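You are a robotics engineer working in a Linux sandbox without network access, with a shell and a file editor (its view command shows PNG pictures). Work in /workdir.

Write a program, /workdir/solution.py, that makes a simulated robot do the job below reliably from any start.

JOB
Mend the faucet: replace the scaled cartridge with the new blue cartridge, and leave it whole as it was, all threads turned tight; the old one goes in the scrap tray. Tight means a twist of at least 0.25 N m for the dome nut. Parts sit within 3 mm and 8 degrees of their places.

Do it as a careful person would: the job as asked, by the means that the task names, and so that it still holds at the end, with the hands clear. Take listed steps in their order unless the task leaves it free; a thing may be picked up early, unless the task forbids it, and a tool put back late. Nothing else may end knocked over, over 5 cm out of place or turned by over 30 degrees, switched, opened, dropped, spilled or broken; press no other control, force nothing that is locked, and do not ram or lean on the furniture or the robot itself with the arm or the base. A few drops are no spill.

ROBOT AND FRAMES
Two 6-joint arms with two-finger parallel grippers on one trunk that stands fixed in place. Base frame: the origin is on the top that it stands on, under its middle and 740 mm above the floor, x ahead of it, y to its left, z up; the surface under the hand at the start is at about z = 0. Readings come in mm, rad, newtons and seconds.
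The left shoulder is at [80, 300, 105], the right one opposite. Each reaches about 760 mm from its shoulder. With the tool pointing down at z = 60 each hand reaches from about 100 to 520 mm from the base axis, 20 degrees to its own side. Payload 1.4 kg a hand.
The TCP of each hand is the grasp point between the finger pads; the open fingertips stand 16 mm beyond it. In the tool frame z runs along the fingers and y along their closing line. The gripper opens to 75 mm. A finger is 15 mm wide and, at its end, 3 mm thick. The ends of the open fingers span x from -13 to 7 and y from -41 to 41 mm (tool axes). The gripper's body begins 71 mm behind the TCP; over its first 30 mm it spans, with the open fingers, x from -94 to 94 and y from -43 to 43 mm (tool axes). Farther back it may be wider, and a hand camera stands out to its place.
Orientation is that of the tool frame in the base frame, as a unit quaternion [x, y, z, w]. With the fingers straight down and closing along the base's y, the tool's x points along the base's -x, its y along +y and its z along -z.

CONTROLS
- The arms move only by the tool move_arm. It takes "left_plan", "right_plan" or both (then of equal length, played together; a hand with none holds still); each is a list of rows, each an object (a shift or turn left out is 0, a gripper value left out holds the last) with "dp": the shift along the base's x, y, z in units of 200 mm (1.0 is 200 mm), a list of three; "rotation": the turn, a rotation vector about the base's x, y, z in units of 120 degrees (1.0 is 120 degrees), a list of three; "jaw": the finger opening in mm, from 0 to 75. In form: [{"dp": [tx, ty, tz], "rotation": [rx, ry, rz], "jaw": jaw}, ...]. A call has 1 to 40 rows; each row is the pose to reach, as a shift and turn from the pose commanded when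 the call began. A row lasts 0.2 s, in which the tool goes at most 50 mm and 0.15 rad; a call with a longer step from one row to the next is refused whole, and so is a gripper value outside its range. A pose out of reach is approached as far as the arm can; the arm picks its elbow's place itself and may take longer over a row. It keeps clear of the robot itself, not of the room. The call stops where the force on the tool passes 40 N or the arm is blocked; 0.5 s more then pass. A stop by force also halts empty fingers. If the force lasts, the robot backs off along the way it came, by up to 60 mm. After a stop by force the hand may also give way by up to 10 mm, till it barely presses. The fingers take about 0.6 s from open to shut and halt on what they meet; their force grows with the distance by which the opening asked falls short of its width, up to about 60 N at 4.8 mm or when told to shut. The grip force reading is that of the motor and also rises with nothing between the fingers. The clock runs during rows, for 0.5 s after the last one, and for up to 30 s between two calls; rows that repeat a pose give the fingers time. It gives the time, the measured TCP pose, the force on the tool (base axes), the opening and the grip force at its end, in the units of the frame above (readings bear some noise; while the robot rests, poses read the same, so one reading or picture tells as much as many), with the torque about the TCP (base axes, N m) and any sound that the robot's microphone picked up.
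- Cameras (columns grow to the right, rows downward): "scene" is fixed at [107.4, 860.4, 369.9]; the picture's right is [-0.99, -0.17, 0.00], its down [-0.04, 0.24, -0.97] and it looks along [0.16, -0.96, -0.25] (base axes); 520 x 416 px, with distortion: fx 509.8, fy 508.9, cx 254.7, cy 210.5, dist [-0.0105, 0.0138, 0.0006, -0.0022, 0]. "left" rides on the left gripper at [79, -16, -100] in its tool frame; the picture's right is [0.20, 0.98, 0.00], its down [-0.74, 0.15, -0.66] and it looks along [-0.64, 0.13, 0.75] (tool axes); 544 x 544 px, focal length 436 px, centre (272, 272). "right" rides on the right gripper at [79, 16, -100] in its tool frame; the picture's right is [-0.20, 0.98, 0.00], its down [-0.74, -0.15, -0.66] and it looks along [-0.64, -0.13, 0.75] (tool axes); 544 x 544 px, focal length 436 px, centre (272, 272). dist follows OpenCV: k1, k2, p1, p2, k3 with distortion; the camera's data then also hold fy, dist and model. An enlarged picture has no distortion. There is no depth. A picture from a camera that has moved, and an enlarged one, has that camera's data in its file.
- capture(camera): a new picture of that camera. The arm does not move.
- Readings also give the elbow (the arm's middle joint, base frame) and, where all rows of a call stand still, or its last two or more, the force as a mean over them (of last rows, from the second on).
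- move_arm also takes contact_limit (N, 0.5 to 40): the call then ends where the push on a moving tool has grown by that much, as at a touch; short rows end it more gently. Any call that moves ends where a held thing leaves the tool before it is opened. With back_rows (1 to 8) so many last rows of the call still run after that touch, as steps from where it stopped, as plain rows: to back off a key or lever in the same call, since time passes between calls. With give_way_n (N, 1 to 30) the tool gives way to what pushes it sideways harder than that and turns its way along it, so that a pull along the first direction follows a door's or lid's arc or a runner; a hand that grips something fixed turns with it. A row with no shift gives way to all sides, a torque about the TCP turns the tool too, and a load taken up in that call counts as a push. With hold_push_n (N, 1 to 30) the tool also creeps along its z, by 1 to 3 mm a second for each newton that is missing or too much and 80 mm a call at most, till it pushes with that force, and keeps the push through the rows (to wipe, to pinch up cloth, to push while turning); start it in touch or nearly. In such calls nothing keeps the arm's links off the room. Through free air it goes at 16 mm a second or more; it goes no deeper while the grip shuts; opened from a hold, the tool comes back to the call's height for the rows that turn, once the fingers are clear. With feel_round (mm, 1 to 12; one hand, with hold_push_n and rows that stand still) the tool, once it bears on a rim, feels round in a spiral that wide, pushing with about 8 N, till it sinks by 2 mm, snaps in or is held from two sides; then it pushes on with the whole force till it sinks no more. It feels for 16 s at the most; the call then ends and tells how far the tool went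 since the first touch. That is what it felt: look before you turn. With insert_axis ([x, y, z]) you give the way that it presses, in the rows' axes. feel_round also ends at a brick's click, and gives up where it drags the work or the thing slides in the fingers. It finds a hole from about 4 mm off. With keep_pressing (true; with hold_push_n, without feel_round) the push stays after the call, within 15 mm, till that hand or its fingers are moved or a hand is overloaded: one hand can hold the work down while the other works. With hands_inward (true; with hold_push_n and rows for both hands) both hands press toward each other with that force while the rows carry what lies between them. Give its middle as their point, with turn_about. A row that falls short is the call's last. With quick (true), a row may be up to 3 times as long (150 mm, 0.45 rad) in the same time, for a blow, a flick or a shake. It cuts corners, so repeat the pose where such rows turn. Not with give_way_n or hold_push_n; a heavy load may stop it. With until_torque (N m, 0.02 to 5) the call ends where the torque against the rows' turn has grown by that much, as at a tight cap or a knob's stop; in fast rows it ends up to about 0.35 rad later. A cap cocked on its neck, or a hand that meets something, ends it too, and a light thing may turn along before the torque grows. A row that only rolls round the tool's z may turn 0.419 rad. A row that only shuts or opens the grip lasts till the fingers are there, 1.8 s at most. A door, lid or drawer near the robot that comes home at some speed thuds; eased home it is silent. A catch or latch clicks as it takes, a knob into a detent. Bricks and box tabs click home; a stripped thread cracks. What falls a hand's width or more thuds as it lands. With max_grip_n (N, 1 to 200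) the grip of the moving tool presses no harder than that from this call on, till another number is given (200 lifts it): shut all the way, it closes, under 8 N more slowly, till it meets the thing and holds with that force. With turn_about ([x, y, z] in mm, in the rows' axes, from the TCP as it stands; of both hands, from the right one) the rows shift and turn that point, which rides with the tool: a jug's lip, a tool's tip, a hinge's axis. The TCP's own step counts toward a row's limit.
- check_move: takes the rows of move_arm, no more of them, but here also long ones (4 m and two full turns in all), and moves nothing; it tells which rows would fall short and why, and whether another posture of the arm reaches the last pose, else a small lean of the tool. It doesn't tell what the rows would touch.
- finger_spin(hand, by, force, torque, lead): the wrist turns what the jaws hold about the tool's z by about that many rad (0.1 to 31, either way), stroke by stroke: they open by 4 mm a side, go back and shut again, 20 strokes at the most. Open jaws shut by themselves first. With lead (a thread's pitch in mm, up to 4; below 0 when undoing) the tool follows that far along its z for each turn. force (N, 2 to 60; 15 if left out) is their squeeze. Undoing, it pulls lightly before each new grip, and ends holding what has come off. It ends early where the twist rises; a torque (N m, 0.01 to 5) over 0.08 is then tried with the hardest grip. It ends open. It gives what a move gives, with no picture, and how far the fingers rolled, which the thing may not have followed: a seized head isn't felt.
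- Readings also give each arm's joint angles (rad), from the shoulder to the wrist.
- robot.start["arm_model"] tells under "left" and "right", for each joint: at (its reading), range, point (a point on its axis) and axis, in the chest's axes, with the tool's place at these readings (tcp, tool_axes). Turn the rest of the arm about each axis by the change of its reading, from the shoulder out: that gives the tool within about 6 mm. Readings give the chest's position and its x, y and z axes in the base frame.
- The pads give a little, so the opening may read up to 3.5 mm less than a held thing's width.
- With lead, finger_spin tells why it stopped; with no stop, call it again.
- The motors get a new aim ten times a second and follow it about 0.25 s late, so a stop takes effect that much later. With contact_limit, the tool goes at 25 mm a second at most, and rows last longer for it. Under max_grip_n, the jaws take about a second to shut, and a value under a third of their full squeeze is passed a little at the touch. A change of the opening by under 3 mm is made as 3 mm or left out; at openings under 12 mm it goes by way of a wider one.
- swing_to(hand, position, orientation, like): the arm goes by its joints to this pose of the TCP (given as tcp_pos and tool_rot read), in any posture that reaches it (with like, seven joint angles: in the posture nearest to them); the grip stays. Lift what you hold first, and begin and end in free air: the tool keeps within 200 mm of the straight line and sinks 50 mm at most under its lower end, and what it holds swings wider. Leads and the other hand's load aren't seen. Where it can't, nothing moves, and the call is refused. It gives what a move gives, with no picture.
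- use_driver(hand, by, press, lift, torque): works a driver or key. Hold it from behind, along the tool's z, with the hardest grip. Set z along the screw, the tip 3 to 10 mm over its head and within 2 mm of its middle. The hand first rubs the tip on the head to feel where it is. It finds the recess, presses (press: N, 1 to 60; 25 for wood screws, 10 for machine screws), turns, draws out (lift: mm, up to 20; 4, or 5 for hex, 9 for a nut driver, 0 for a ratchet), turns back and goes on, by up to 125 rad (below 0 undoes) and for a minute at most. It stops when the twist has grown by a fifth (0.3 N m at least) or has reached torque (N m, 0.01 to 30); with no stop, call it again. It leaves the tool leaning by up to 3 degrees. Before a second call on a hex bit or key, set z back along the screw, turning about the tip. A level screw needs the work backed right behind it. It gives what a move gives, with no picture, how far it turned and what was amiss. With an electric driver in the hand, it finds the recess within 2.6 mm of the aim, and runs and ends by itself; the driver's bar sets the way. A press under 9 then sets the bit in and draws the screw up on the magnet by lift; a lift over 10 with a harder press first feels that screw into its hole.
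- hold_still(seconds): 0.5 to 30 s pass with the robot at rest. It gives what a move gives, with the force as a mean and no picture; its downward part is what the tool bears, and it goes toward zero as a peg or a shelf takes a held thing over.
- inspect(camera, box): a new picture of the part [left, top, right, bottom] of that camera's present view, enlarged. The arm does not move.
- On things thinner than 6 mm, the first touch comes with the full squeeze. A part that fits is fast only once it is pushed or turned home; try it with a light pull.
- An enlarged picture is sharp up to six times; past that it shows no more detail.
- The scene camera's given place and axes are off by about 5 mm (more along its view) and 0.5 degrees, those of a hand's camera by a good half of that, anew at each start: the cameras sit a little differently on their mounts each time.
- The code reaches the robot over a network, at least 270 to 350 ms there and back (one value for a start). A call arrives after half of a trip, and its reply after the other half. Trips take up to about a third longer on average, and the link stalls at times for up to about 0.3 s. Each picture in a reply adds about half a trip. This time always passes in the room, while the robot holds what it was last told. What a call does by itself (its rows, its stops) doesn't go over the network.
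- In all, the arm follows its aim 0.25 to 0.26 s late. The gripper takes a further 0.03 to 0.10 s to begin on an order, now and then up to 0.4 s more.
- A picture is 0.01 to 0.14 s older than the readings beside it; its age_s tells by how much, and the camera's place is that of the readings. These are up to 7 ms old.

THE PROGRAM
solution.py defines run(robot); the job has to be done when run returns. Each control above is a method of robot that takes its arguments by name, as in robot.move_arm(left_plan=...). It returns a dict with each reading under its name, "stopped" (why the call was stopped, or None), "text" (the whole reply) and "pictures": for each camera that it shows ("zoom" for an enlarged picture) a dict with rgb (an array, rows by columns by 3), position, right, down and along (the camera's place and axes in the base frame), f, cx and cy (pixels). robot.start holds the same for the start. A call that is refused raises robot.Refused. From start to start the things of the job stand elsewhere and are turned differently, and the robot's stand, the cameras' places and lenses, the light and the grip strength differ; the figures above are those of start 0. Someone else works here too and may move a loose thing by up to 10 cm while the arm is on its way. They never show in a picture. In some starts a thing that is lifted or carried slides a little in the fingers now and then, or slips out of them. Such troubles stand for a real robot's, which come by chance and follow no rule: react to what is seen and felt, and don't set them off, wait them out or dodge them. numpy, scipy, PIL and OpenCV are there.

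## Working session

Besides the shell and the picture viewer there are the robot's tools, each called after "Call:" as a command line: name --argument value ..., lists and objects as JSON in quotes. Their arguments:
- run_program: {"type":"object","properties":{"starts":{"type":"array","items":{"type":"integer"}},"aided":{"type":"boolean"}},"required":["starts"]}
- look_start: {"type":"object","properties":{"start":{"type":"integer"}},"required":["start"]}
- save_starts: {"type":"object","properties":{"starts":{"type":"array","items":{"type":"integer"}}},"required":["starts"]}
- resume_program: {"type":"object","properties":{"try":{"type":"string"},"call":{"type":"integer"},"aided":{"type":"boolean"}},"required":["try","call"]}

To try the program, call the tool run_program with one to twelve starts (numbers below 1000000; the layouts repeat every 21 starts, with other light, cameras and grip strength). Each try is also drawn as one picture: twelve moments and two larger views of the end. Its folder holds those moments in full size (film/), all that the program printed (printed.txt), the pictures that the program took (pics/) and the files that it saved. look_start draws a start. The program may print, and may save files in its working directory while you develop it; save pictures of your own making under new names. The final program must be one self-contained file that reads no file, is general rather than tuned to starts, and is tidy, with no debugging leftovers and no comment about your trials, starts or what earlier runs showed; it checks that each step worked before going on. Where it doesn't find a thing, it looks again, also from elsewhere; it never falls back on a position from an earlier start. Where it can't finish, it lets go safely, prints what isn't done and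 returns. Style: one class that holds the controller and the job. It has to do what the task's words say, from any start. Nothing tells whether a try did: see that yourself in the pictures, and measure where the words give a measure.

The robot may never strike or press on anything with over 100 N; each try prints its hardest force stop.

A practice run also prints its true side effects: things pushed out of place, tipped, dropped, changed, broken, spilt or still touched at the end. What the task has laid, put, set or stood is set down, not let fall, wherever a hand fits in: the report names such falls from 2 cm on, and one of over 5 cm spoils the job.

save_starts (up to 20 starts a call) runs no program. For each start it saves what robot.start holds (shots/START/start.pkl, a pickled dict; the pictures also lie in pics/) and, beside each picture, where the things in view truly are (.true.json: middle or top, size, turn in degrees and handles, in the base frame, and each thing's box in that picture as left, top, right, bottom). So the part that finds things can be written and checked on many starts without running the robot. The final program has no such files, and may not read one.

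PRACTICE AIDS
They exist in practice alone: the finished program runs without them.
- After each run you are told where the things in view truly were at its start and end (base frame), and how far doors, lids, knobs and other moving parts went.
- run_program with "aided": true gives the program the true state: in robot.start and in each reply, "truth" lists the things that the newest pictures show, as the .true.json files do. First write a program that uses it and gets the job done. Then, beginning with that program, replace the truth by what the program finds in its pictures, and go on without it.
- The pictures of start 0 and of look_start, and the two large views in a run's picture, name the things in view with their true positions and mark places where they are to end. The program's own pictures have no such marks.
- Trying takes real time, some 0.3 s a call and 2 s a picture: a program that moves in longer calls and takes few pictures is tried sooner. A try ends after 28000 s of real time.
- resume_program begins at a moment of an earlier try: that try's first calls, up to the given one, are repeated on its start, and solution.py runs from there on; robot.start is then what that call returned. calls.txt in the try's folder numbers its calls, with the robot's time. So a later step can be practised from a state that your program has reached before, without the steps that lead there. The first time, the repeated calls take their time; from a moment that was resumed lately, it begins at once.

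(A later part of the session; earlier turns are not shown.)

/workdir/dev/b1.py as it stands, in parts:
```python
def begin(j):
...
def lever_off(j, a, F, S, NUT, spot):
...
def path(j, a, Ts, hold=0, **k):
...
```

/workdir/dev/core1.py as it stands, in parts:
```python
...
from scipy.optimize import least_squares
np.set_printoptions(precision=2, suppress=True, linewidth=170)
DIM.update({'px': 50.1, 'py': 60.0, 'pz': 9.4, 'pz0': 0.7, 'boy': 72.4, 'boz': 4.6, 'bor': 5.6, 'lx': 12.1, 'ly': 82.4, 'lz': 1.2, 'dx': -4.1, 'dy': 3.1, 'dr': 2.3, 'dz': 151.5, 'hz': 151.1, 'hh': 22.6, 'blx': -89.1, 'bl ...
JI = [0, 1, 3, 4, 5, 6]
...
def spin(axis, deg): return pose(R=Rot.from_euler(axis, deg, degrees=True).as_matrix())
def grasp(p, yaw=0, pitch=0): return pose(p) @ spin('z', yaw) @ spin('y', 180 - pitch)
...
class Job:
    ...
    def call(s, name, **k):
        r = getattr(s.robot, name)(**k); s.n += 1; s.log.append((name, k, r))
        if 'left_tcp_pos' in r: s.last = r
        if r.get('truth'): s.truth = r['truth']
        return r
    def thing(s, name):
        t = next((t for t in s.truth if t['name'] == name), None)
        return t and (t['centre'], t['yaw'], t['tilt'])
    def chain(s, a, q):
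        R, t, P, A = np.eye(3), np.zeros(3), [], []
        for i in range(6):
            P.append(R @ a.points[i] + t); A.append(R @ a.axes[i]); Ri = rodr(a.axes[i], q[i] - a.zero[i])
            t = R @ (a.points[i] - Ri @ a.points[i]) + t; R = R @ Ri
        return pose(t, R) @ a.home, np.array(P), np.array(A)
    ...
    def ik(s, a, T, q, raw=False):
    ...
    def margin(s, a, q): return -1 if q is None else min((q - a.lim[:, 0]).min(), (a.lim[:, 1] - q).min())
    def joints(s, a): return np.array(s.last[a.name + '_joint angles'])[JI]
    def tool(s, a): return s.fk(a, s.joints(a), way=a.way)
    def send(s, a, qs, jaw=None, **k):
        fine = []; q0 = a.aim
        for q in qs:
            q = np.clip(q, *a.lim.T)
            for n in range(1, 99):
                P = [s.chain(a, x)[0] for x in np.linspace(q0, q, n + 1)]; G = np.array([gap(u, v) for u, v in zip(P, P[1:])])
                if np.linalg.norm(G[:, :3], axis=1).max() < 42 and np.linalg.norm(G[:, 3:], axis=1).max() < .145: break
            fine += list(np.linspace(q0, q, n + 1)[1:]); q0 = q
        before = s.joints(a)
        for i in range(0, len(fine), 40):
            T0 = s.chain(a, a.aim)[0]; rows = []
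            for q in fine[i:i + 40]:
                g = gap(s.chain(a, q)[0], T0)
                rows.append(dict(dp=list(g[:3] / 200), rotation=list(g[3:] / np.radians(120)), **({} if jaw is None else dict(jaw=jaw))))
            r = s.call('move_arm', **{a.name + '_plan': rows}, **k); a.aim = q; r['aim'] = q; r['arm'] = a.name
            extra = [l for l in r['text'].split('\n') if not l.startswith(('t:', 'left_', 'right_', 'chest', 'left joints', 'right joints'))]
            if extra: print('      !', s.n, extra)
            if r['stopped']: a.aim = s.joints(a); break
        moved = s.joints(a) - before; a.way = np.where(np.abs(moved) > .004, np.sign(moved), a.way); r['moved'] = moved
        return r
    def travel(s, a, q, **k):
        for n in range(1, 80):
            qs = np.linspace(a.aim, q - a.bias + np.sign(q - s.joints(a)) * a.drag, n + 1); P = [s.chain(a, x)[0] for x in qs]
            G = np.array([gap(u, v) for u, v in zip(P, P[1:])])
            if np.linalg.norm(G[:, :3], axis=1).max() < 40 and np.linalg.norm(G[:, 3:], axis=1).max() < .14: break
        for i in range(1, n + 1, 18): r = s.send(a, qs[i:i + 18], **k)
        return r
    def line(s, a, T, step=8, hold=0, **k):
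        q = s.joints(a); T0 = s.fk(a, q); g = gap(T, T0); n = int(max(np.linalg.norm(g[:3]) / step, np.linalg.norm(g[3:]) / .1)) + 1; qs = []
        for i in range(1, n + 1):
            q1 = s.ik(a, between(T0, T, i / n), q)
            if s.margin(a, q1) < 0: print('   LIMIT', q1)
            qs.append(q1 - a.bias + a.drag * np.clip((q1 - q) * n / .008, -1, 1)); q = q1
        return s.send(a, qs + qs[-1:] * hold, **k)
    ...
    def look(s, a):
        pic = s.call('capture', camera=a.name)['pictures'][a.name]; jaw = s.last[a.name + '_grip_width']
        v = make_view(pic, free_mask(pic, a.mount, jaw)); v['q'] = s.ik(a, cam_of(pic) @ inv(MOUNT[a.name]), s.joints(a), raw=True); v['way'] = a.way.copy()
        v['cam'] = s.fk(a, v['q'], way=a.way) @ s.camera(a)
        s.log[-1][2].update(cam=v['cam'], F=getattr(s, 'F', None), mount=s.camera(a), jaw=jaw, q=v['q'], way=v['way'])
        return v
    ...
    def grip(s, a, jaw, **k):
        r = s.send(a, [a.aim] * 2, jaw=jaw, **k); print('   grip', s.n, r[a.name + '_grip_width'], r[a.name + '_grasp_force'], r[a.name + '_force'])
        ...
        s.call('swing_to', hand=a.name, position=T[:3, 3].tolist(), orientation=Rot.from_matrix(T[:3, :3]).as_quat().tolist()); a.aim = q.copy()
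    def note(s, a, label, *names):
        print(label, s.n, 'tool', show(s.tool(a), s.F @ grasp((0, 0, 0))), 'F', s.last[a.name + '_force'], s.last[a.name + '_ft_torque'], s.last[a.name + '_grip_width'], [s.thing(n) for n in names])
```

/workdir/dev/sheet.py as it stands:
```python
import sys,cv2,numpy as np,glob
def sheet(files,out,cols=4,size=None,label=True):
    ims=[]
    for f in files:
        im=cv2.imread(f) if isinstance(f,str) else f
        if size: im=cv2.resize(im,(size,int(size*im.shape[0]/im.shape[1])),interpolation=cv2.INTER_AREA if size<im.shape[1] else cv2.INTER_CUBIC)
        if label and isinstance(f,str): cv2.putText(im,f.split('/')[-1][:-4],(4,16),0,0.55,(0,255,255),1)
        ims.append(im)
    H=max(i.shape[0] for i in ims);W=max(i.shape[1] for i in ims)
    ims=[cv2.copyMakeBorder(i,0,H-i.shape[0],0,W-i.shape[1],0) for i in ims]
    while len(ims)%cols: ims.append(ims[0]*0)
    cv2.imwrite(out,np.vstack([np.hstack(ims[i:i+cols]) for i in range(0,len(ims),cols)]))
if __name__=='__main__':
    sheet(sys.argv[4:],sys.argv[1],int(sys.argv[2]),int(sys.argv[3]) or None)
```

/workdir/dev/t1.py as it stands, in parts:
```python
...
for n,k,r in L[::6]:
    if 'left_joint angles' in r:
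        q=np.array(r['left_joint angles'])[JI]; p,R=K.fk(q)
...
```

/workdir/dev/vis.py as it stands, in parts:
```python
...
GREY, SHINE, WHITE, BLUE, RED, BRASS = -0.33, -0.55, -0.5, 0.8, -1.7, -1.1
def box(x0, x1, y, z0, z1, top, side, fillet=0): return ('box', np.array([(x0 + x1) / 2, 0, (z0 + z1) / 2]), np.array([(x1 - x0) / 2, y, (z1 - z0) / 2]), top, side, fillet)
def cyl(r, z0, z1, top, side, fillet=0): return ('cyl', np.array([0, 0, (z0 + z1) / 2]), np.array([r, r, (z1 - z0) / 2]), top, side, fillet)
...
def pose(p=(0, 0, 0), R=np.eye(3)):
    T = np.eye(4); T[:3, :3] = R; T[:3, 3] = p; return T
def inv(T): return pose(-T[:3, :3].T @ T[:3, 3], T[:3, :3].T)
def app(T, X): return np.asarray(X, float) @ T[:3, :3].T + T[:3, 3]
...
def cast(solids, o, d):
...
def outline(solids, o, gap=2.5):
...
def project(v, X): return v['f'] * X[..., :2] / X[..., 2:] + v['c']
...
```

```bash
cd /workdir; cat >> dev/b1.py <<'E'
def nut_pose(F, z, yaw, pitch=0, az=0): return F @ pose((0, 0, z)) @ spin('z', az) @ spin('y', -pitch) @ spin('z', -az) @ grasp((0, 0, 0), yaw) @ pose((2, 0, 0))
def arc(F, z0, z1, y0, y1, step=7):
    n = int(abs(y1 - y0) / step) + 1
    return [nut_pose(F, z0 + (z1 - z0) * i / n, y0 + (y1 - y0) * i / n) for i in range(n + 1)]
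def nut_off(j, a, F, az, spot):
    T = F @ grasp((-5, 0, 190), 0, 15); j.travel(a, j.ik(a, T, j.joints(a)))
    j.line(a, nut_pose(F, 150, az), jaw=66); j.line(a, nut_pose(F, 118, az)); j.note(a, 'at nut', 'dome nut')
    y = az; z = 117
    for k in range(9):
        path(j, a, arc(F, z, z, y, az - 92)); j.grip(a, 0); y = az + 92
        path(j, a, arc(F, z, z + 1.5, az - 92, y), until_torque=1.5); j.note(a, 'spun', 'dome nut')
        if k >= 5:
            path(j, a, arc(F, z + 1.5, z + 1.5, y, y - 5))
            z0 = j.tool(a)[2, 3]; j.line(a, nut_pose(F, z0 + 12, y)); j.note(a, 'pull', 'dome nut')
            if j.tool(a)[2, 3] > z0 + 6: break
            j.line(a, nut_pose(F, z0, y))
        j.grip(a, 66); z += .75
    j.line(a, nut_pose(F, 146, y)); j.note(a, 'lift', 'dome nut'); j.line(a, nut_pose(F, 185, y, 15, az)); j.note(a, 'lift', 'dome nut'); j.look(a)
    az = np.degrees(np.arctan2(spot[1, 3] - 300 * a.side, spot[0, 3] - 60))
    j.travel(a, j.ik(a, nut_pose(spot, 180, az, 15, az), j.joints(a))); j.line(a, nut_pose(spot, 35, az), step=25); j.look(a); j.note(a, 'over', 'dome nut')
    j.line(a, nut_pose(spot, 17, az), step=4); j.note(a, 'down', 'dome nut'); j.grip(a, 70)
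    j.line(a, nut_pose(spot, 70, az), step=25); j.look(a); j.line(a, nut_pose(spot, 130, az), step=25); j.look(a); j.line(a, nut_pose(spot, 190, az, 15, az), step=25); j.note(a, 'left', 'dome nut')
def tour(j, a, F, az):
    for d, yaw, pitch, roll in [((-10, 0, 190), 0, 14, 90), ((-10, 0, 190), 0, 14, 30), ((-10, 0, 190), 0, 14, -30), ((-10, 0, 190), 0, 14, -90)]:
        T = F @ spin('z', az) @ grasp(d, yaw, pitch) @ spin('z', roll)
        j.travel(a, j.ik(a, T, np.r_[j.joints(a)[:5], -np.radians(roll) * a.side])); j.look(a)
E
cat > dev/e6.py <<'E'
def run(robot):
    j = Job(robot)
    try:
        a, F, S, NUT = begin(j); az = np.degrees(np.arctan2(F[1, 3] - 300 * a.side, F[0, 3] - 60))
        lever_off(j, a, F, S, NUT, F @ pose((60, 260, 0)))
        nut_off(j, a, F, az, F @ pose((40, 160, 0)))
        tour(j, a, F, az)
        j.travel(a, j.ik(a, F @ grasp((-8, 0, 185), 0, 18), j.joints(a)))
        T = F @ grasp((-4, 0, 141), 0, 18); j.line(a, T, jaw=40); j.look(a); j.grip(a, 0); j.note(a, 'held', 'scaled cartridge'); j.look(a)
        T = j.tool(a)
        for dz in (8, 16, 24, 32, 45, 60):
            j.line(a, pose((0, 0, dz)) @ T); j.note(a, 'lift', 'scaled cartridge')
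        j.look(a)
        c = j.thing('scrap tray')[0]; ta = np.degrees(np.arctan2(c[1] - 300 * a.side, c[0] - 60)); hold = inv(T) @ F @ pose((0, 0, 78))
        P = pose((c[0], c[1], 4)) @ spin('z', ta) @ inv(hold)
        q = j.ik(a, pose((0, 0, 130)) @ P @ spin('y', -14), j.joints(a)); print(q, j.margin(a, q)); j.travel(a, q); j.look(a)
        j.line(a, pose((0, 0, 15)) @ P, step=20); j.note(a, 'over', 'scaled cartridge'); j.look(a); j.line(a, pose((0, 0, -3)) @ P, step=4); j.note(a, 'down', 'scaled cartridge')
        j.grip(a, 40); j.travel(a, q); j.look(a); j.note(a, 'left', 'scaled cartridge')
        tour(j, a, F, az)
    finally:
        pickle.dump(j.log, open('log.pkl', 'wb'))
E
sed -i "s/; print('   settle'.*; a.bias += .7 \* e/; a.bias += .5 * e/; s/; print('   grip'.*//; s/s.last\[a.name + '_grip_width'\], \[s.thing/s.last[a.name + '_grip_width'], s.last[a.name + '_grasp_force'], [s.thing/" dev/core1.py
cat dev/vis.py dev/core1.py dev/b1.py dev/e6.py | sed 's/precision=2/precision=1/' > solution.py
```

```text
(no output)
```

Call:
run_program --starts '[21]' --aided true

```text
start 21: the program ran to its end; ended at 232 s after 104 calls; force stops 0; side effects: none; picture: runs/015_start21/film.png
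truly, at the start (base frame, mm): blue cartridge middle [234.0, 294.0, 33.0], turned -89.0 degrees; dome nut middle [315.0, 100.0, 108.0], turned -90.0 degrees; lever handle middle [282.0, 100.0, 138.0], turned -90.0 degrees; scrap tray middle [338.0, -122.0, 15.0], turned -71.0 degrees; leaflet middle [594.0, 56.0, 133.0], turned -101.0 degrees; pen pot middle [710.0, -450.0, 49.0], turned -90.0 degrees; tool box lid middle [699.0, 590.0, 167.0], turned to -0.0 degrees (shut 0.0, open 105.0); tool box middle [700.0, 590.0, 62.0], turned -90.0 degrees
truly, at the end (base frame, mm): blue cartridge middle [234.0, 294.0, 33.0], turned -89.0 degrees; dome nut middle [356.0, 259.0, 13.0], turned -141.0 degrees; lever handle middle [337.0, 358.0, 14.0], turned -90.0 degrees; scaled cartridge middle [335.0, -119.0, 37.0], turned -146.0 degrees; scrap tray middle [338.0, -122.0, 15.0], turned -71.0 degrees; leaflet middle [594.0, 56.0, 133.0], turned -101.0 degrees; pen pot middle [710.0, -450.0, 49.0], turned -90.0 degrees
truly, parts that move: tool box lid turns from 0 (shut) to 105 (open) degrees: -0 at the start, -0 to -0 on the way, -0 at the end
], -80.0, 0)]
spun 49 tool [ -2.2  -2.8 119.2   0.1   0.2  52. ] F [2.5, -0.8, 0.3] [-0.08, 0.16, -0.08] 47.6 57.0 [([315.0, 100.0, 112.0], 99.0, 0)]
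spun 53 tool [ -2.7  -3.2 119.6   0.1   0.2  51.8] F [1.8, -1.4, 0.8] [-0.01, 0.04, -0.02] 47.6 57.1 [([315.0, 100.0, 113.0], -81.0, 0)]
pull 55 tool [ -3.1  -2.4 130.    0.6   0.4  53.4] F [-0.4, 0.6, -2.8] [-0.03, 0.04, -0.05] 47.6 57.3 [([314.0, 100.0, 123.0], -80.0, 0)]
lift 56 tool [ -2.5  -3.7 142.2   0.3   0.3  53.8] F [-0.9, 0.4, -2.5] [-0.01, -0.02, -0.02] 47.6 57.5 [([315.0, 100.0, 136.0], -79.0, 0)]
lift 57 tool [ -3.   -1.9 183.4 -13.2  -6.6  53.5] F [0.9, -0.7, 1.0] [0.06, -0.01, 0.04] 47.6 57.2 [([315.0, 101.0, 176.0], -80.0, 14)]
over 61 tool [ 37.9 158.8  33.2   0.1  -0.1  -7.5] F [0.7, 0.3, -0.8] [0.02, 0.02, 0.02] 47.6 57.3 [([357.0, 259.0, 26.0], -141.0, 1)]
down 62 tool [ 39.5 159.1  19.2   0.1  -0.5  -7.6] F [1.3, 0.5, 3.0] [-0.04, 0.08, 0.02] 47.6 57.3 [([357.0, 259.0, 13.0], -141.0, 1)]
left 68 tool [ 32.4 160.  190.4  -0.9 -14.4  -7.7] F [0.0, -0.9, -0.8] [0.02, 0.01, 0.0] 69.6 0.0 [([356.0, 259.0, 13.0], -141.0, 0)]
held 80 tool [ -2.   -0.3 143.2  -0.1 -18.7   0.3] F [-0.2, -1.2, 0.4] [-0.02, 0.02, 0.04] 8.0 59.6 [([314.0, 100.0, 112.0], -89.0, 0)]
lift 82 tool [ -2.1   0.1 152.5  -0.1 -18.6   0.4] F [-0.6, 0.8, -2.9] [0.01, -0.04, 0.0] 8.0 59.7 [([314.0, 100.0, 121.0], -89.0, 0)]
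lift 83 tool [ -2.5  -0.  160.6  -0.2 -18.9   0.3] F [-2.1, 2.2, -2.6] [-0.04, 0.01, -0.02] 8.0 59.7 [([314.0, 100.0, 129.0], -89.0, 0)]
lift 84 tool [ -2.7  -0.3 168.   -0.4 -18.9   0.3] F [-0.8, 2.4, -2.6] [-0.07, -0.01, 0.0] 8.0 60.5 [([314.0, 100.0, 137.0], -89.0, 0)]
lift 85 tool [ -2.1  -0.1 177.1  -0.6 -19.2   0.4] F [-1.9, 1.3, -2.8] [0.0, -0.01, -0.01] 8.0 59.6 [([314.0, 100.0, 146.0], -89.0, 0)]
lift 86 tool [ -2.5  -0.7 190.9  -0.7 -19.2   0.3] F [-1.5, 2.3, -2.7] [-0.05, -0.05, -0.03] 8.0 59.6 [([315.0, 99.0, 159.0], -89.0, 0)]
lift 87 tool [ -2.8   0.3 206.7  -0.7 -19.3   0.3] F [-1.4, 1.5, -2.8] [0.01, 0.01, -0.03] 8.0 59.8 [([315.0, 99.0, 175.0], -89.0, 1)]
[1.  0.6 0.7 1.1 1.6 0. ] 0.3610926486527173
over 91 tool [  17.6 -220.9   91.5   -9.8  -17.7  -55.7] F [-3.3, 5.3, -3.1] [-0.01, -0.05, 0.03] 8.0 59.9 [([335.0, -121.0, 57.0], -145.0, 1)]
down 93 tool [  17.  -221.3   71.6   -9.3  -16.9  -55.9] F [0.9, -1.7, 7.0] [0.03, 0.06, 0.01] 8.0 60.1 [([334.0, -120.0, 37.0], -146.0, 1)]
left 96 tool [  25.  -225.9  198.4  -16.6  -30.5  -54.6] F [0.2, -0.5, -0.5] [-0.06, 0.01, 0.01] 40.0 0.0 [None]
```

```bash
cd /workdir; ls runs/015_start21/pics/*_left.png | wc -l; python3 dev/sheet.py /tmp/a.png 4 400 $(ls runs/015_start21/pics/*_left.png | sed -n '7,11p;13p;15,22p;24p;25p')
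```

```text
24
```

View /tmp/a.png

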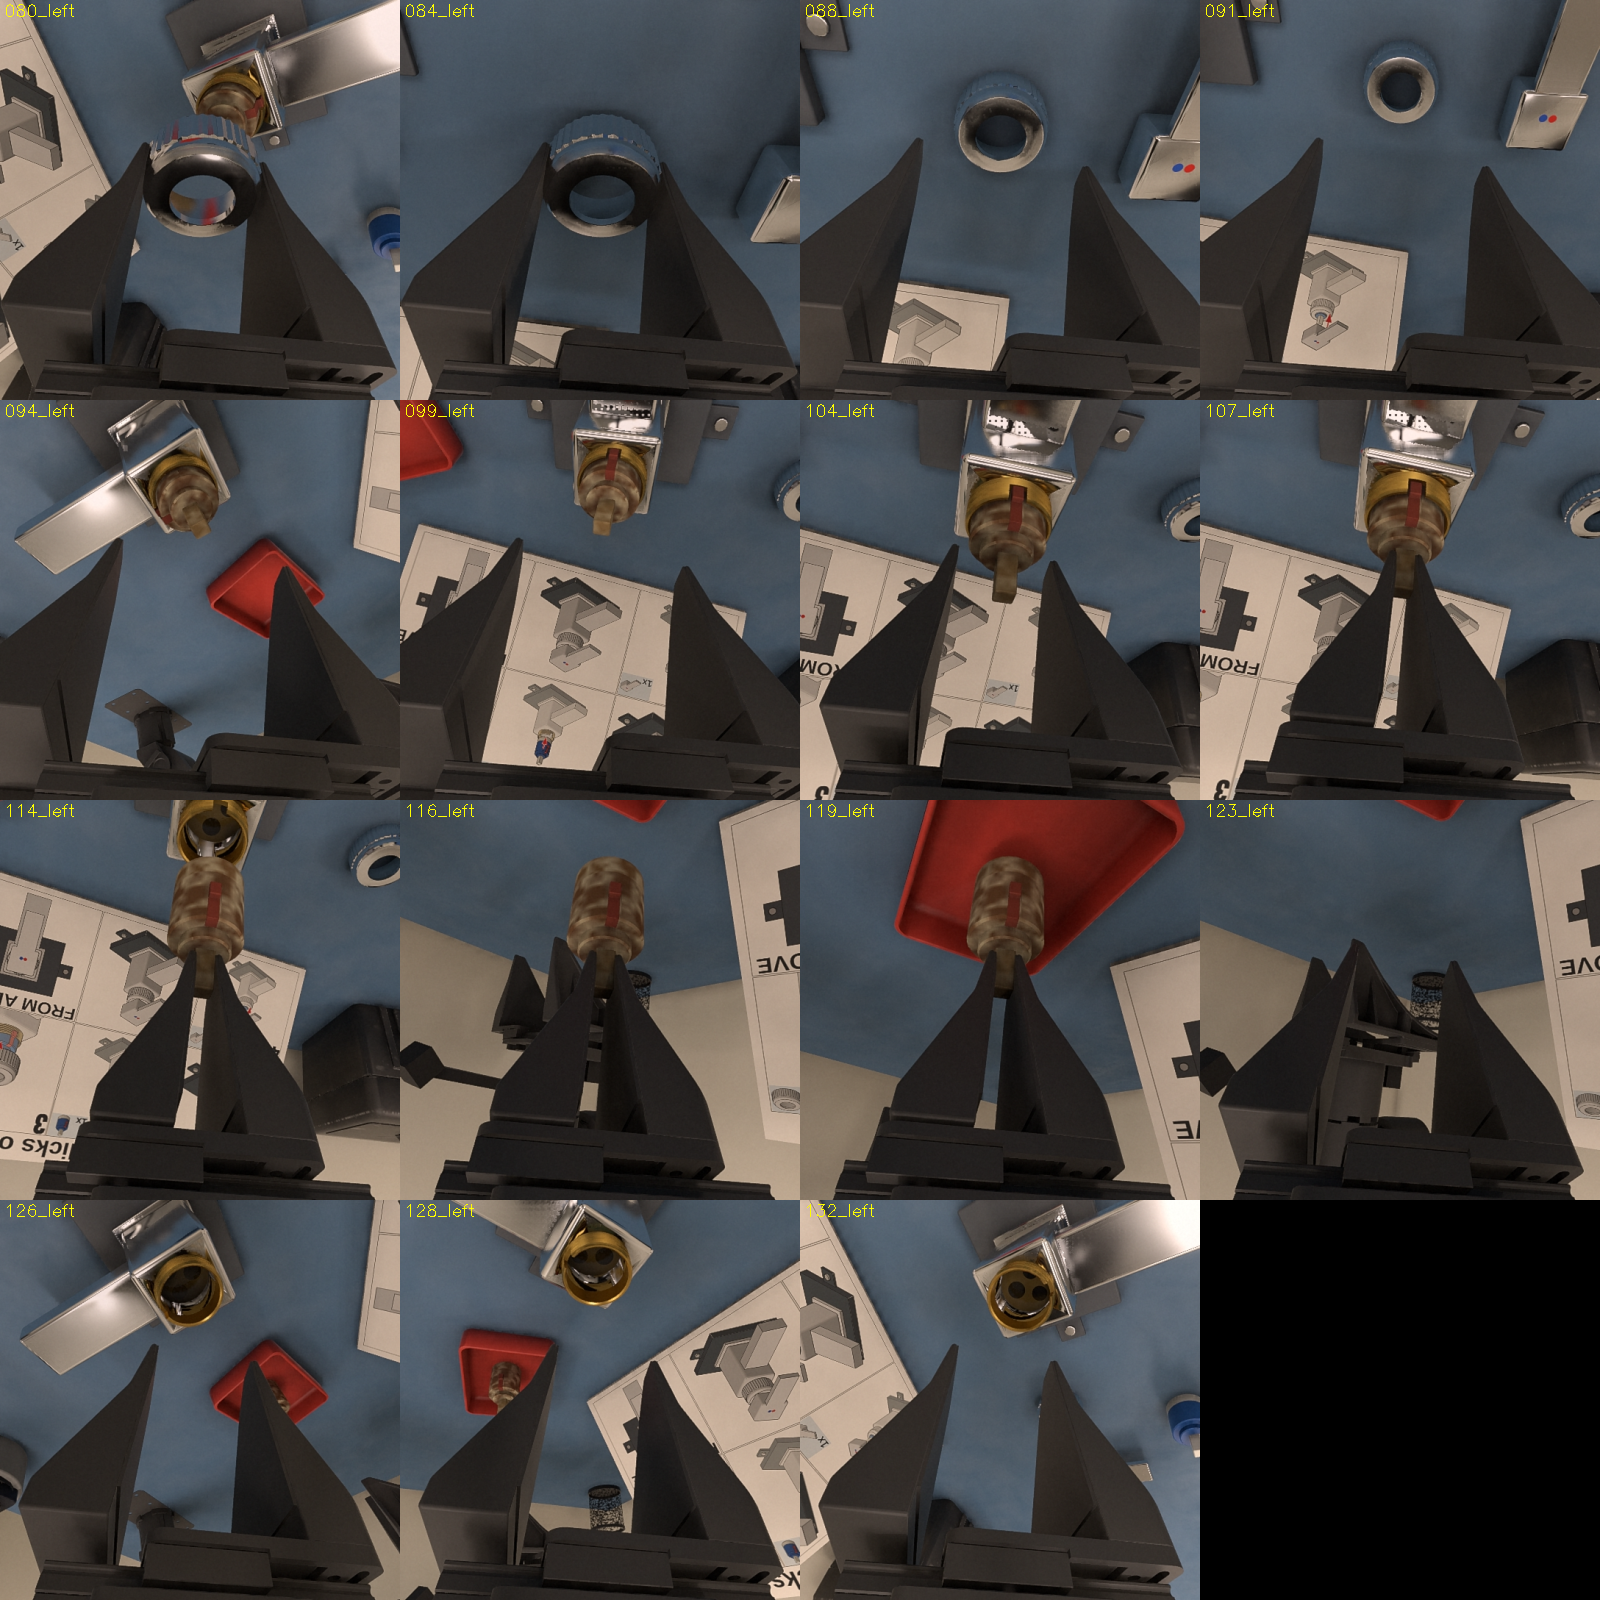

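```bash
cd /workdir; cat > dev/e8.py <<'E'
def zoom(j, a, X, r=45):
    v = j.look(a); Y = app(inv(v['cam']), X); u = project(v, Y); h = r * v['f'] / Y[2]
    h = min(h, 271); u = np.clip(u, h, 544 - h)
    z = j.call('inspect', camera=a.name, box=[int(u[0] - h), int(u[1] - h), int(u[0] - h) + int(2 * h), int(u[1] - h) + int(2 * h)]); p = z['pictures']['zoom']
    z.update(cam=v['cam'], F=j.F); print('zoom', j.n, p['rgb'].shape, p['f'], p['cx'], p['cy'], np.array(p['along']), np.array(j.log[-2][2]['pictures'][a.name]['along']))
def run(robot):
    j = Job(robot)
    try:
        a, F, S, NUT = begin(j); az = np.degrees(np.arctan2(F[1, 3] - 300 * a.side, F[0, 3] - 60))
        lever_off(j, a, F, S, NUT, F @ pose((60, 260, 0)))
        nut_off(j, a, F, az, F @ pose((40, 160, 0)))
        j.travel(a, j.ik(a, F @ grasp((-8, 0, 185), 0, 18), j.joints(a)))
        T = F @ grasp((-4, 0, 141), 0, 18); j.line(a, T, jaw=40); zoom(j, a, app(F, (0, 0, 110))); j.grip(a, 0)
        T = j.tool(a); j.line(a, pose((0, 0, 36)) @ T); zoom(j, a, app(F, (0, 0, 120))); j.line(a, pose((0, 0, 60)) @ T)
        c = j.thing('scrap tray')[0]; ta = np.degrees(np.arctan2(c[1] - 300 * a.side, c[0] - 60)); hold = inv(T) @ F @ pose((0, 0, 78))
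        P = pose((c[0], c[1], 4)) @ spin('z', ta) @ inv(hold)
        q = j.ik(a, pose((0, 0, 130)) @ P @ spin('y', -14), j.joints(a)); j.travel(a, q)
        j.line(a, pose((0, 0, 15)) @ P, step=20); j.line(a, pose((0, 0, -3)) @ P, step=4)
        j.grip(a, 75); j.travel(a, q)
        for yaw, z, x in [(0, 140, 0), (-60, 140, 0), (-120, 140, 0), (50, 140, 0)]:
            j.travel(a, j.ik(a, F @ grasp((0, 0, z), yaw, 0) @ pose((x, 0, 0)), j.joints(a))); zoom(j, a, app(F, (0, 0, 100)))
        j.line(a, F @ grasp((-10, 0, 190), 0, 18))
        c = np.array(j.thing('blue cartridge')[0])
        for yaw in (0, 90, -90):
            j.travel(a, j.ik(a, pose(c) @ grasp((0, 0, 70), yaw, 0) @ pose((30, 0, 0)), j.joints(a))); zoom(j, a, c, 40)
    finally:
        pickle.dump(j.log, open('log.pkl', 'wb'))
E
cat dev/vis.py dev/core1.py dev/b1.py dev/e8.py | sed 's/precision=2/precision=1/; s/^    def note(s, a, label, \*names):/&\n        return/' > solution.py
```

```text
(no output)
```

Call:
run_program --starts '[21]' --aided true

```text
start 21: the program ran to its end; ended at 228 s after 104 calls; force stops 0; side effects: none; picture: runs/016_start21/film.png
truly, at the start (base frame, mm): blue cartridge middle [234.0, 294.0, 33.0], turned -89.0 degrees; dome nut middle [315.0, 100.0, 108.0], turned -90.0 degrees; lever handle middle [282.0, 100.0, 138.0], turned -90.0 degrees; scrap tray middle [338.0, -122.0, 15.0], turned -71.0 degrees; leaflet middle [594.0, 56.0, 133.0], turned -101.0 degrees; pen pot middle [710.0, -450.0, 49.0], turned -90.0 degrees; tool box lid middle [699.0, 590.0, 167.0], turned to -0.0 degrees (shut 0.0, open 105.0); tool box middle [700.0, 590.0, 62.0], turned -90.0 degrees
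truly, at the end (base frame, mm): blue cartridge middle [234.0, 294.0, 33.0], turned -89.0 degrees; dome nut middle [353.0, 260.0, 13.0], turned -142.0 degrees; lever handle middle [332.0, 360.0, 14.0], turned -90.0 degrees; scrap tray middle [338.0, -122.0, 15.0], turned -71.0 degrees; pen pot middle [710.0, -450.0, 49.0], turned -90.0 degrees; leaflet middle [594.0, 56.0, 133.0], turned -101.0 degrees
truly, parts that move: tool box lid turns from 0 (shut) to 105 (open) degrees: -0 at the start, -0 to -0 on the way, -0 at the end
   sight 3 344 0.81 [  4.8  12.5 -11.5   3.5   3.3   0.8]
   sight 6 241 0.69 [-2.  -4.   2.   0.2 -0.3 -0.5]
   sight 9 270 0.76 [ 0.2  0.4 -0.3 -0.1  0.2  0. ]
   sight 11 239 0.84 [ 1.4 -0.4 -0.1 -0.  -0.1 -0. ]
[-0.5 -4.3  1.5 79.  -5.7 10.4 17.8 -0.  -3.7  9.  -0.3  0.1  0.  -0.1  0.  -0.1 -1.9  0.  -1.9 -1.3 -0.5  0.8 -0.4 -2. ]
      ! 16 ['heard: pop']
zoom 70 (544, 544, 3) 901.5 260.6 430.2 [ 0.9  0.1 -0.5] [ 0.9  0.1 -0.5]
zoom 74 (544, 544, 3) 987.9 274.3 550.8 [ 0.9  0.1 -0.5] [ 0.9  0.1 -0.5]
zoom 83 (544, 544, 3) 971.7 278.7 414.7 [ 0.7  0.1 -0.7] [ 0.7  0.1 -0.7]
zoom 86 (544, 544, 3) 987.9 260.7 462.4 [ 0.5 -0.5 -0.7] [ 0.5 -0.5 -0.7]
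zoom 89 (544, 544, 3) 944.6 266.6 450.8 [-0.2 -0.7 -0.7] [-0.2 -0.7 -0.7]
zoom 93 (544, 544, 3) 952.1 262.2 445.7 [ 0.4  0.5 -0.8] [ 0.4  0.5 -0.8]
zoom 97 (544, 544, 3) 1386.5 321.3 480.4 [ 0.7  0.1 -0.7] [ 0.7  0.1 -0.7]
zoom 100 (544, 544, 3) 1370.4 330.2 481.1 [-0.1  0.6 -0.8] [-0.1  0.6 -0.8]
zoom 104 (544, 544, 3) 1370.4 311.3 468.5 [ 0.2 -0.6 -0.7] [ 0.2 -0.6 -0.7]
```

```bash
cd /workdir; ls runs/016_start21/pics/*zoom*.png; python3 dev/sheet.py /tmp/a.png 3 500 $(ls runs/016_start21/pics/*zoom*.png)
```

```text
runs/016_start21/pics/093_zoom.png
runs/016_start21/pics/098_zoom.png
runs/016_start21/pics/108_zoom.png
runs/016_start21/pics/111_zoom.png
runs/016_start21/pics/115_zoom.png
runs/016_start21/pics/119_zoom.png
runs/016_start21/pics/124_zoom.png
runs/016_start21/pics/127_zoom.png
runs/016_start21/pics/132_zoom.png
```

View /tmp/a.png

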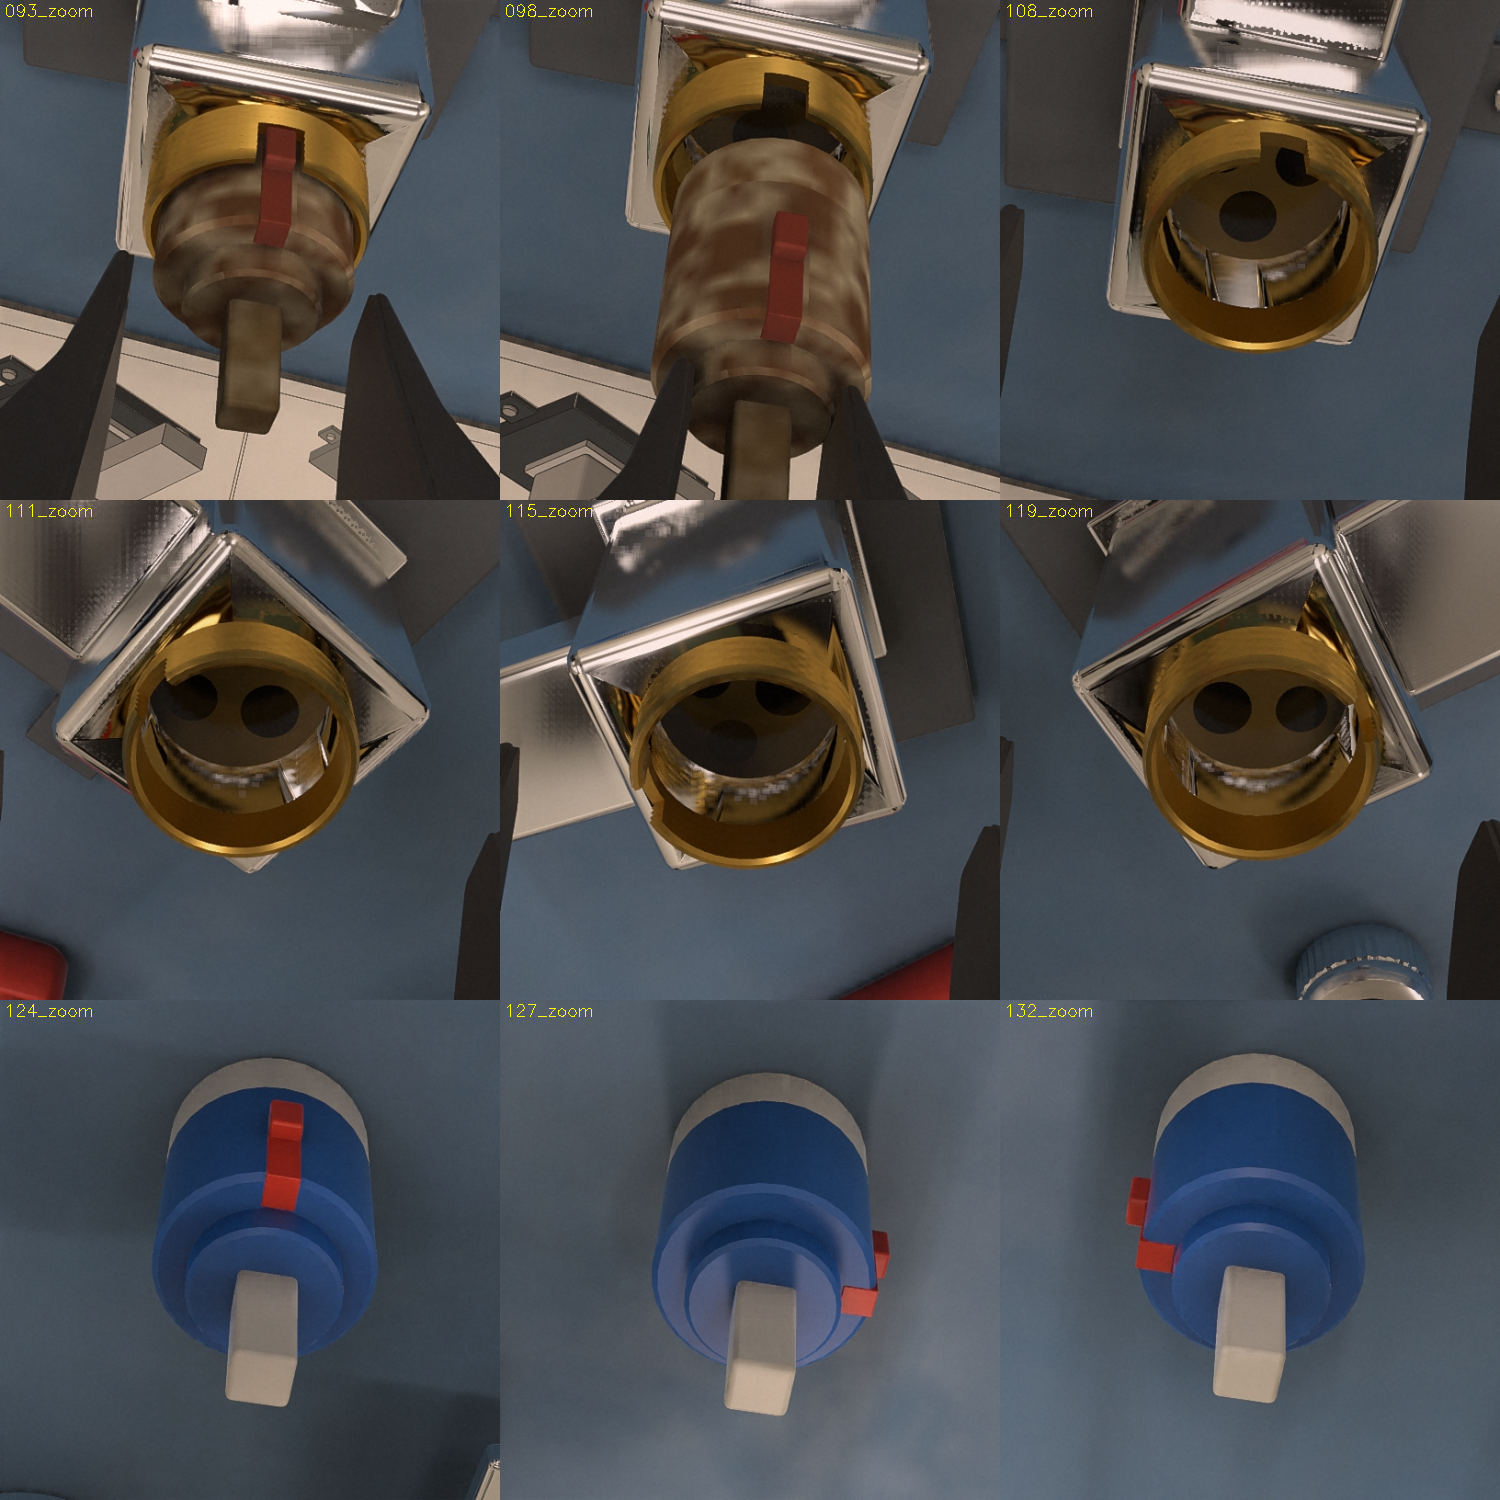

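```bash
cd /workdir; cat > dev/t6.py <<'E'
import sys; sys.path.insert(0,'dev')
import pickle; from vis import *; from sheet import sheet
L=pickle.load(open('runs/016_start21/log.pkl','rb')); Z=[r for n,k,r in L if n=='inspect']
def view(z):
    p=z['pictures']['zoom']; return dict(rgb=p['rgb'],f=p['f'],c=np.array([p['cx'],p['cy']])-.5,cam=z['cam'])
def wire(v,S,T,im=None):
    if im is None: im=cv2.resize(v['rgb'][...,::-1],None,fx=1.4,fy=1.4,interpolation=cv2.INTER_CUBIC)
    T=inv(v['cam'])@T; X,D,I=outline(S,inv(T)[:3,3],1.2); Y=app(T,X); d=Y/Y[:,2:]
    z,_=cast(S,inv(T)[:3,3],d@T[:3,:3])
    for u in project(v,Y[z>Y[:,2]-.3]): cv2.circle(im,tuple(int(round((x+.5)*1.4-.5)) for x in u),1,(0,255,0),-1)
    return im
def cart(): return [cyl(17.5,0,9,WHITE,WHITE),cyl(17.5,9,38,BLUE,BLUE),cyl(12,38,44,BLUE,BLUE),box(-4.5,4.5,4.5,44,66,WHITE,WHITE),box(-20.5,-17,2.5,21,29,RED,RED),box(-17.7,-12,2.5,29,38.2,RED,RED)]
if __name__=='__main__':
    F=Z[0]['F']; ims=[]
    collar=[cyl(21,93,106,BRASS,BRASS),cyl(18.5,106,106.01,0,0),box(-21.01,-17,4,98,106.02,0,0),box(-26,26,26,45,92.5,0,0)]
    ims.append(wire(view(Z[0]),cart(),F@pose((0,0,78))))
    for i in (2,3,4): ims.append(wire(view(Z[i]),collar,F))
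    for i in (6,7): ims.append(wire(view(Z[i]),cart(),pose((235.4,294,0),Rot.from_euler('z',1,degrees=True).as_matrix())))
    sheet([i[:620] for i in ims],'/tmp/a.png',3,540)
E
python3 dev/t6.py
```

```text
(no output)
```

View /tmp/a.png

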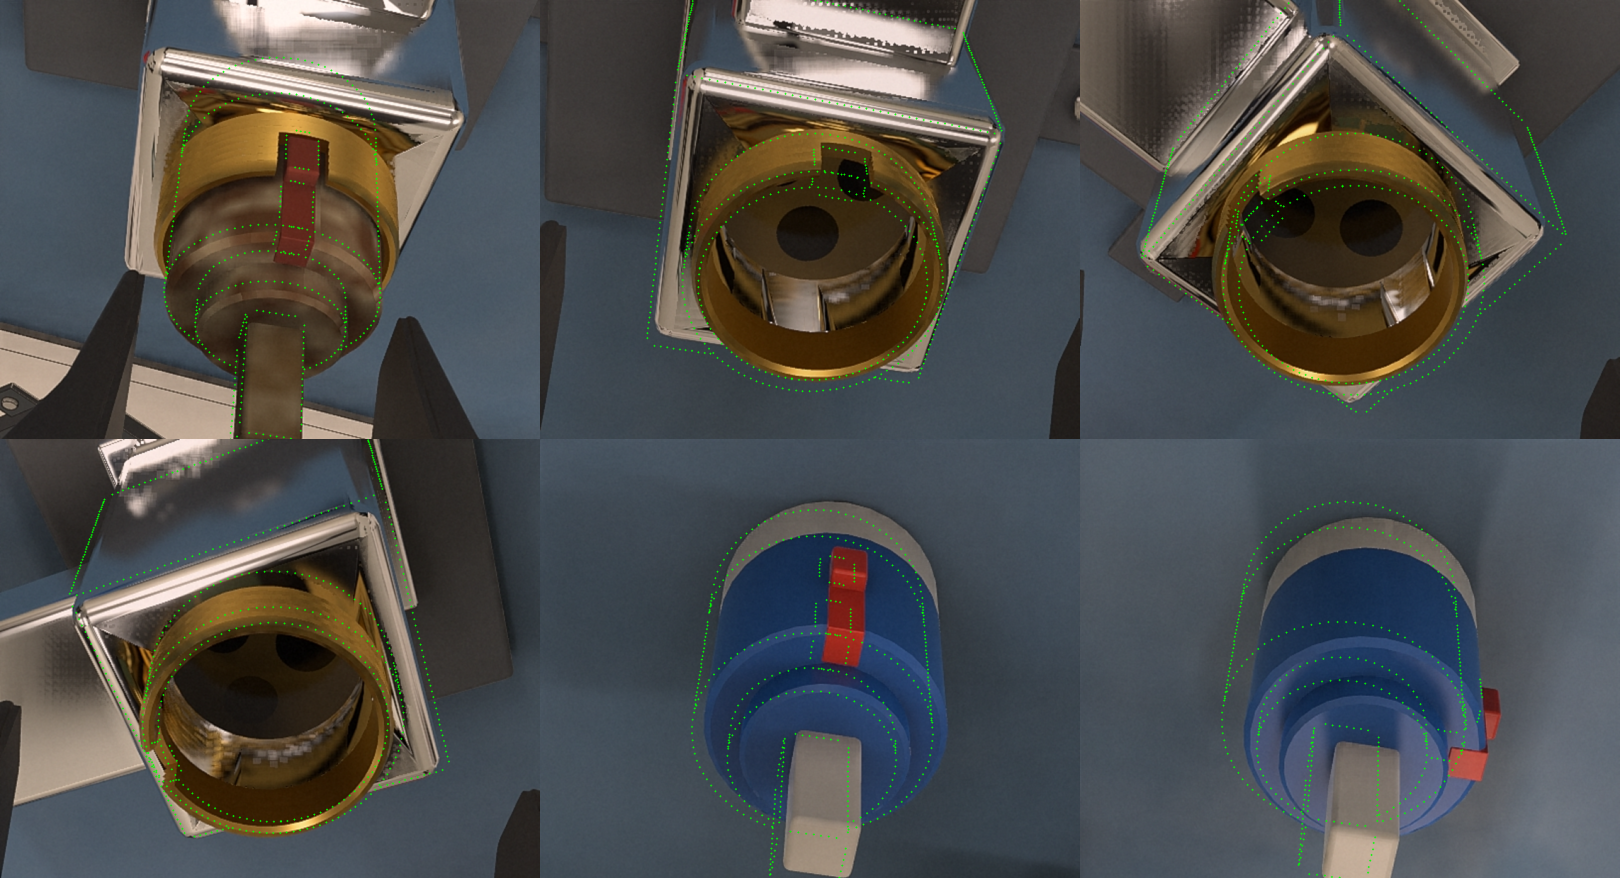

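```bash
cd /workdir; cat > dev/t7.py <<'E'
import sys; sys.path.insert(0,'dev')
exec(open('dev/vis.py').read()); exec(open('dev/core1.py').read())
class R: start=pickle.load(open('shots/0/start.pkl','rb'))
j=Job(R); a=j.arms['left']; rows=[]
for run in ['013_start0','014_start21','015_start21','016_start21']:
    for n,k,r in pickle.load(open(f'runs/{run}/log.pkl','rb')):
        if n=='move_arm' and not r['stopped']:
            q=np.array(r['left_joint angles'])[JI]; X,P,A=j.chain(a,q); J=np.vstack([np.cross(A,X[:3,3]-P).T/1000,A.T])
            tau=J.T@np.r_[r['left_force'],r['left_ft_torque']]
            arm=np.cross(A,(P[3]-P))[:,2]/1000
            rows.append((r['aim']-q,tau,r['moved'],arm,q))
S,T,M,G,Q=[np.array(x) for x in zip(*rows)]
import matplotlib; matplotlib.use('Agg'); import matplotlib.pyplot as plt
f,ax=plt.subplots(2,3,figsize=(15,8))
for i in range(6):
    ax.flat[i].scatter(T[:,i],S[:,i]*1000,c=np.clip(M[:,i]*100,-1,1),cmap='coolwarm',s=12); ax.flat[i].grid()
plt.savefig('/tmp/a.png',dpi=80)
E
python3 dev/t7.py
```

```text
Traceback (most recent call last):
  File "/workdir/dev/t7.py", line 13, in <module>
    import matplotlib; matplotlib.use('Agg'); import matplotlib.pyplot as plt
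    ^^^^^^^^^^^^^^^^^
ModuleNotFoundError: No module named 'matplotlib'
```

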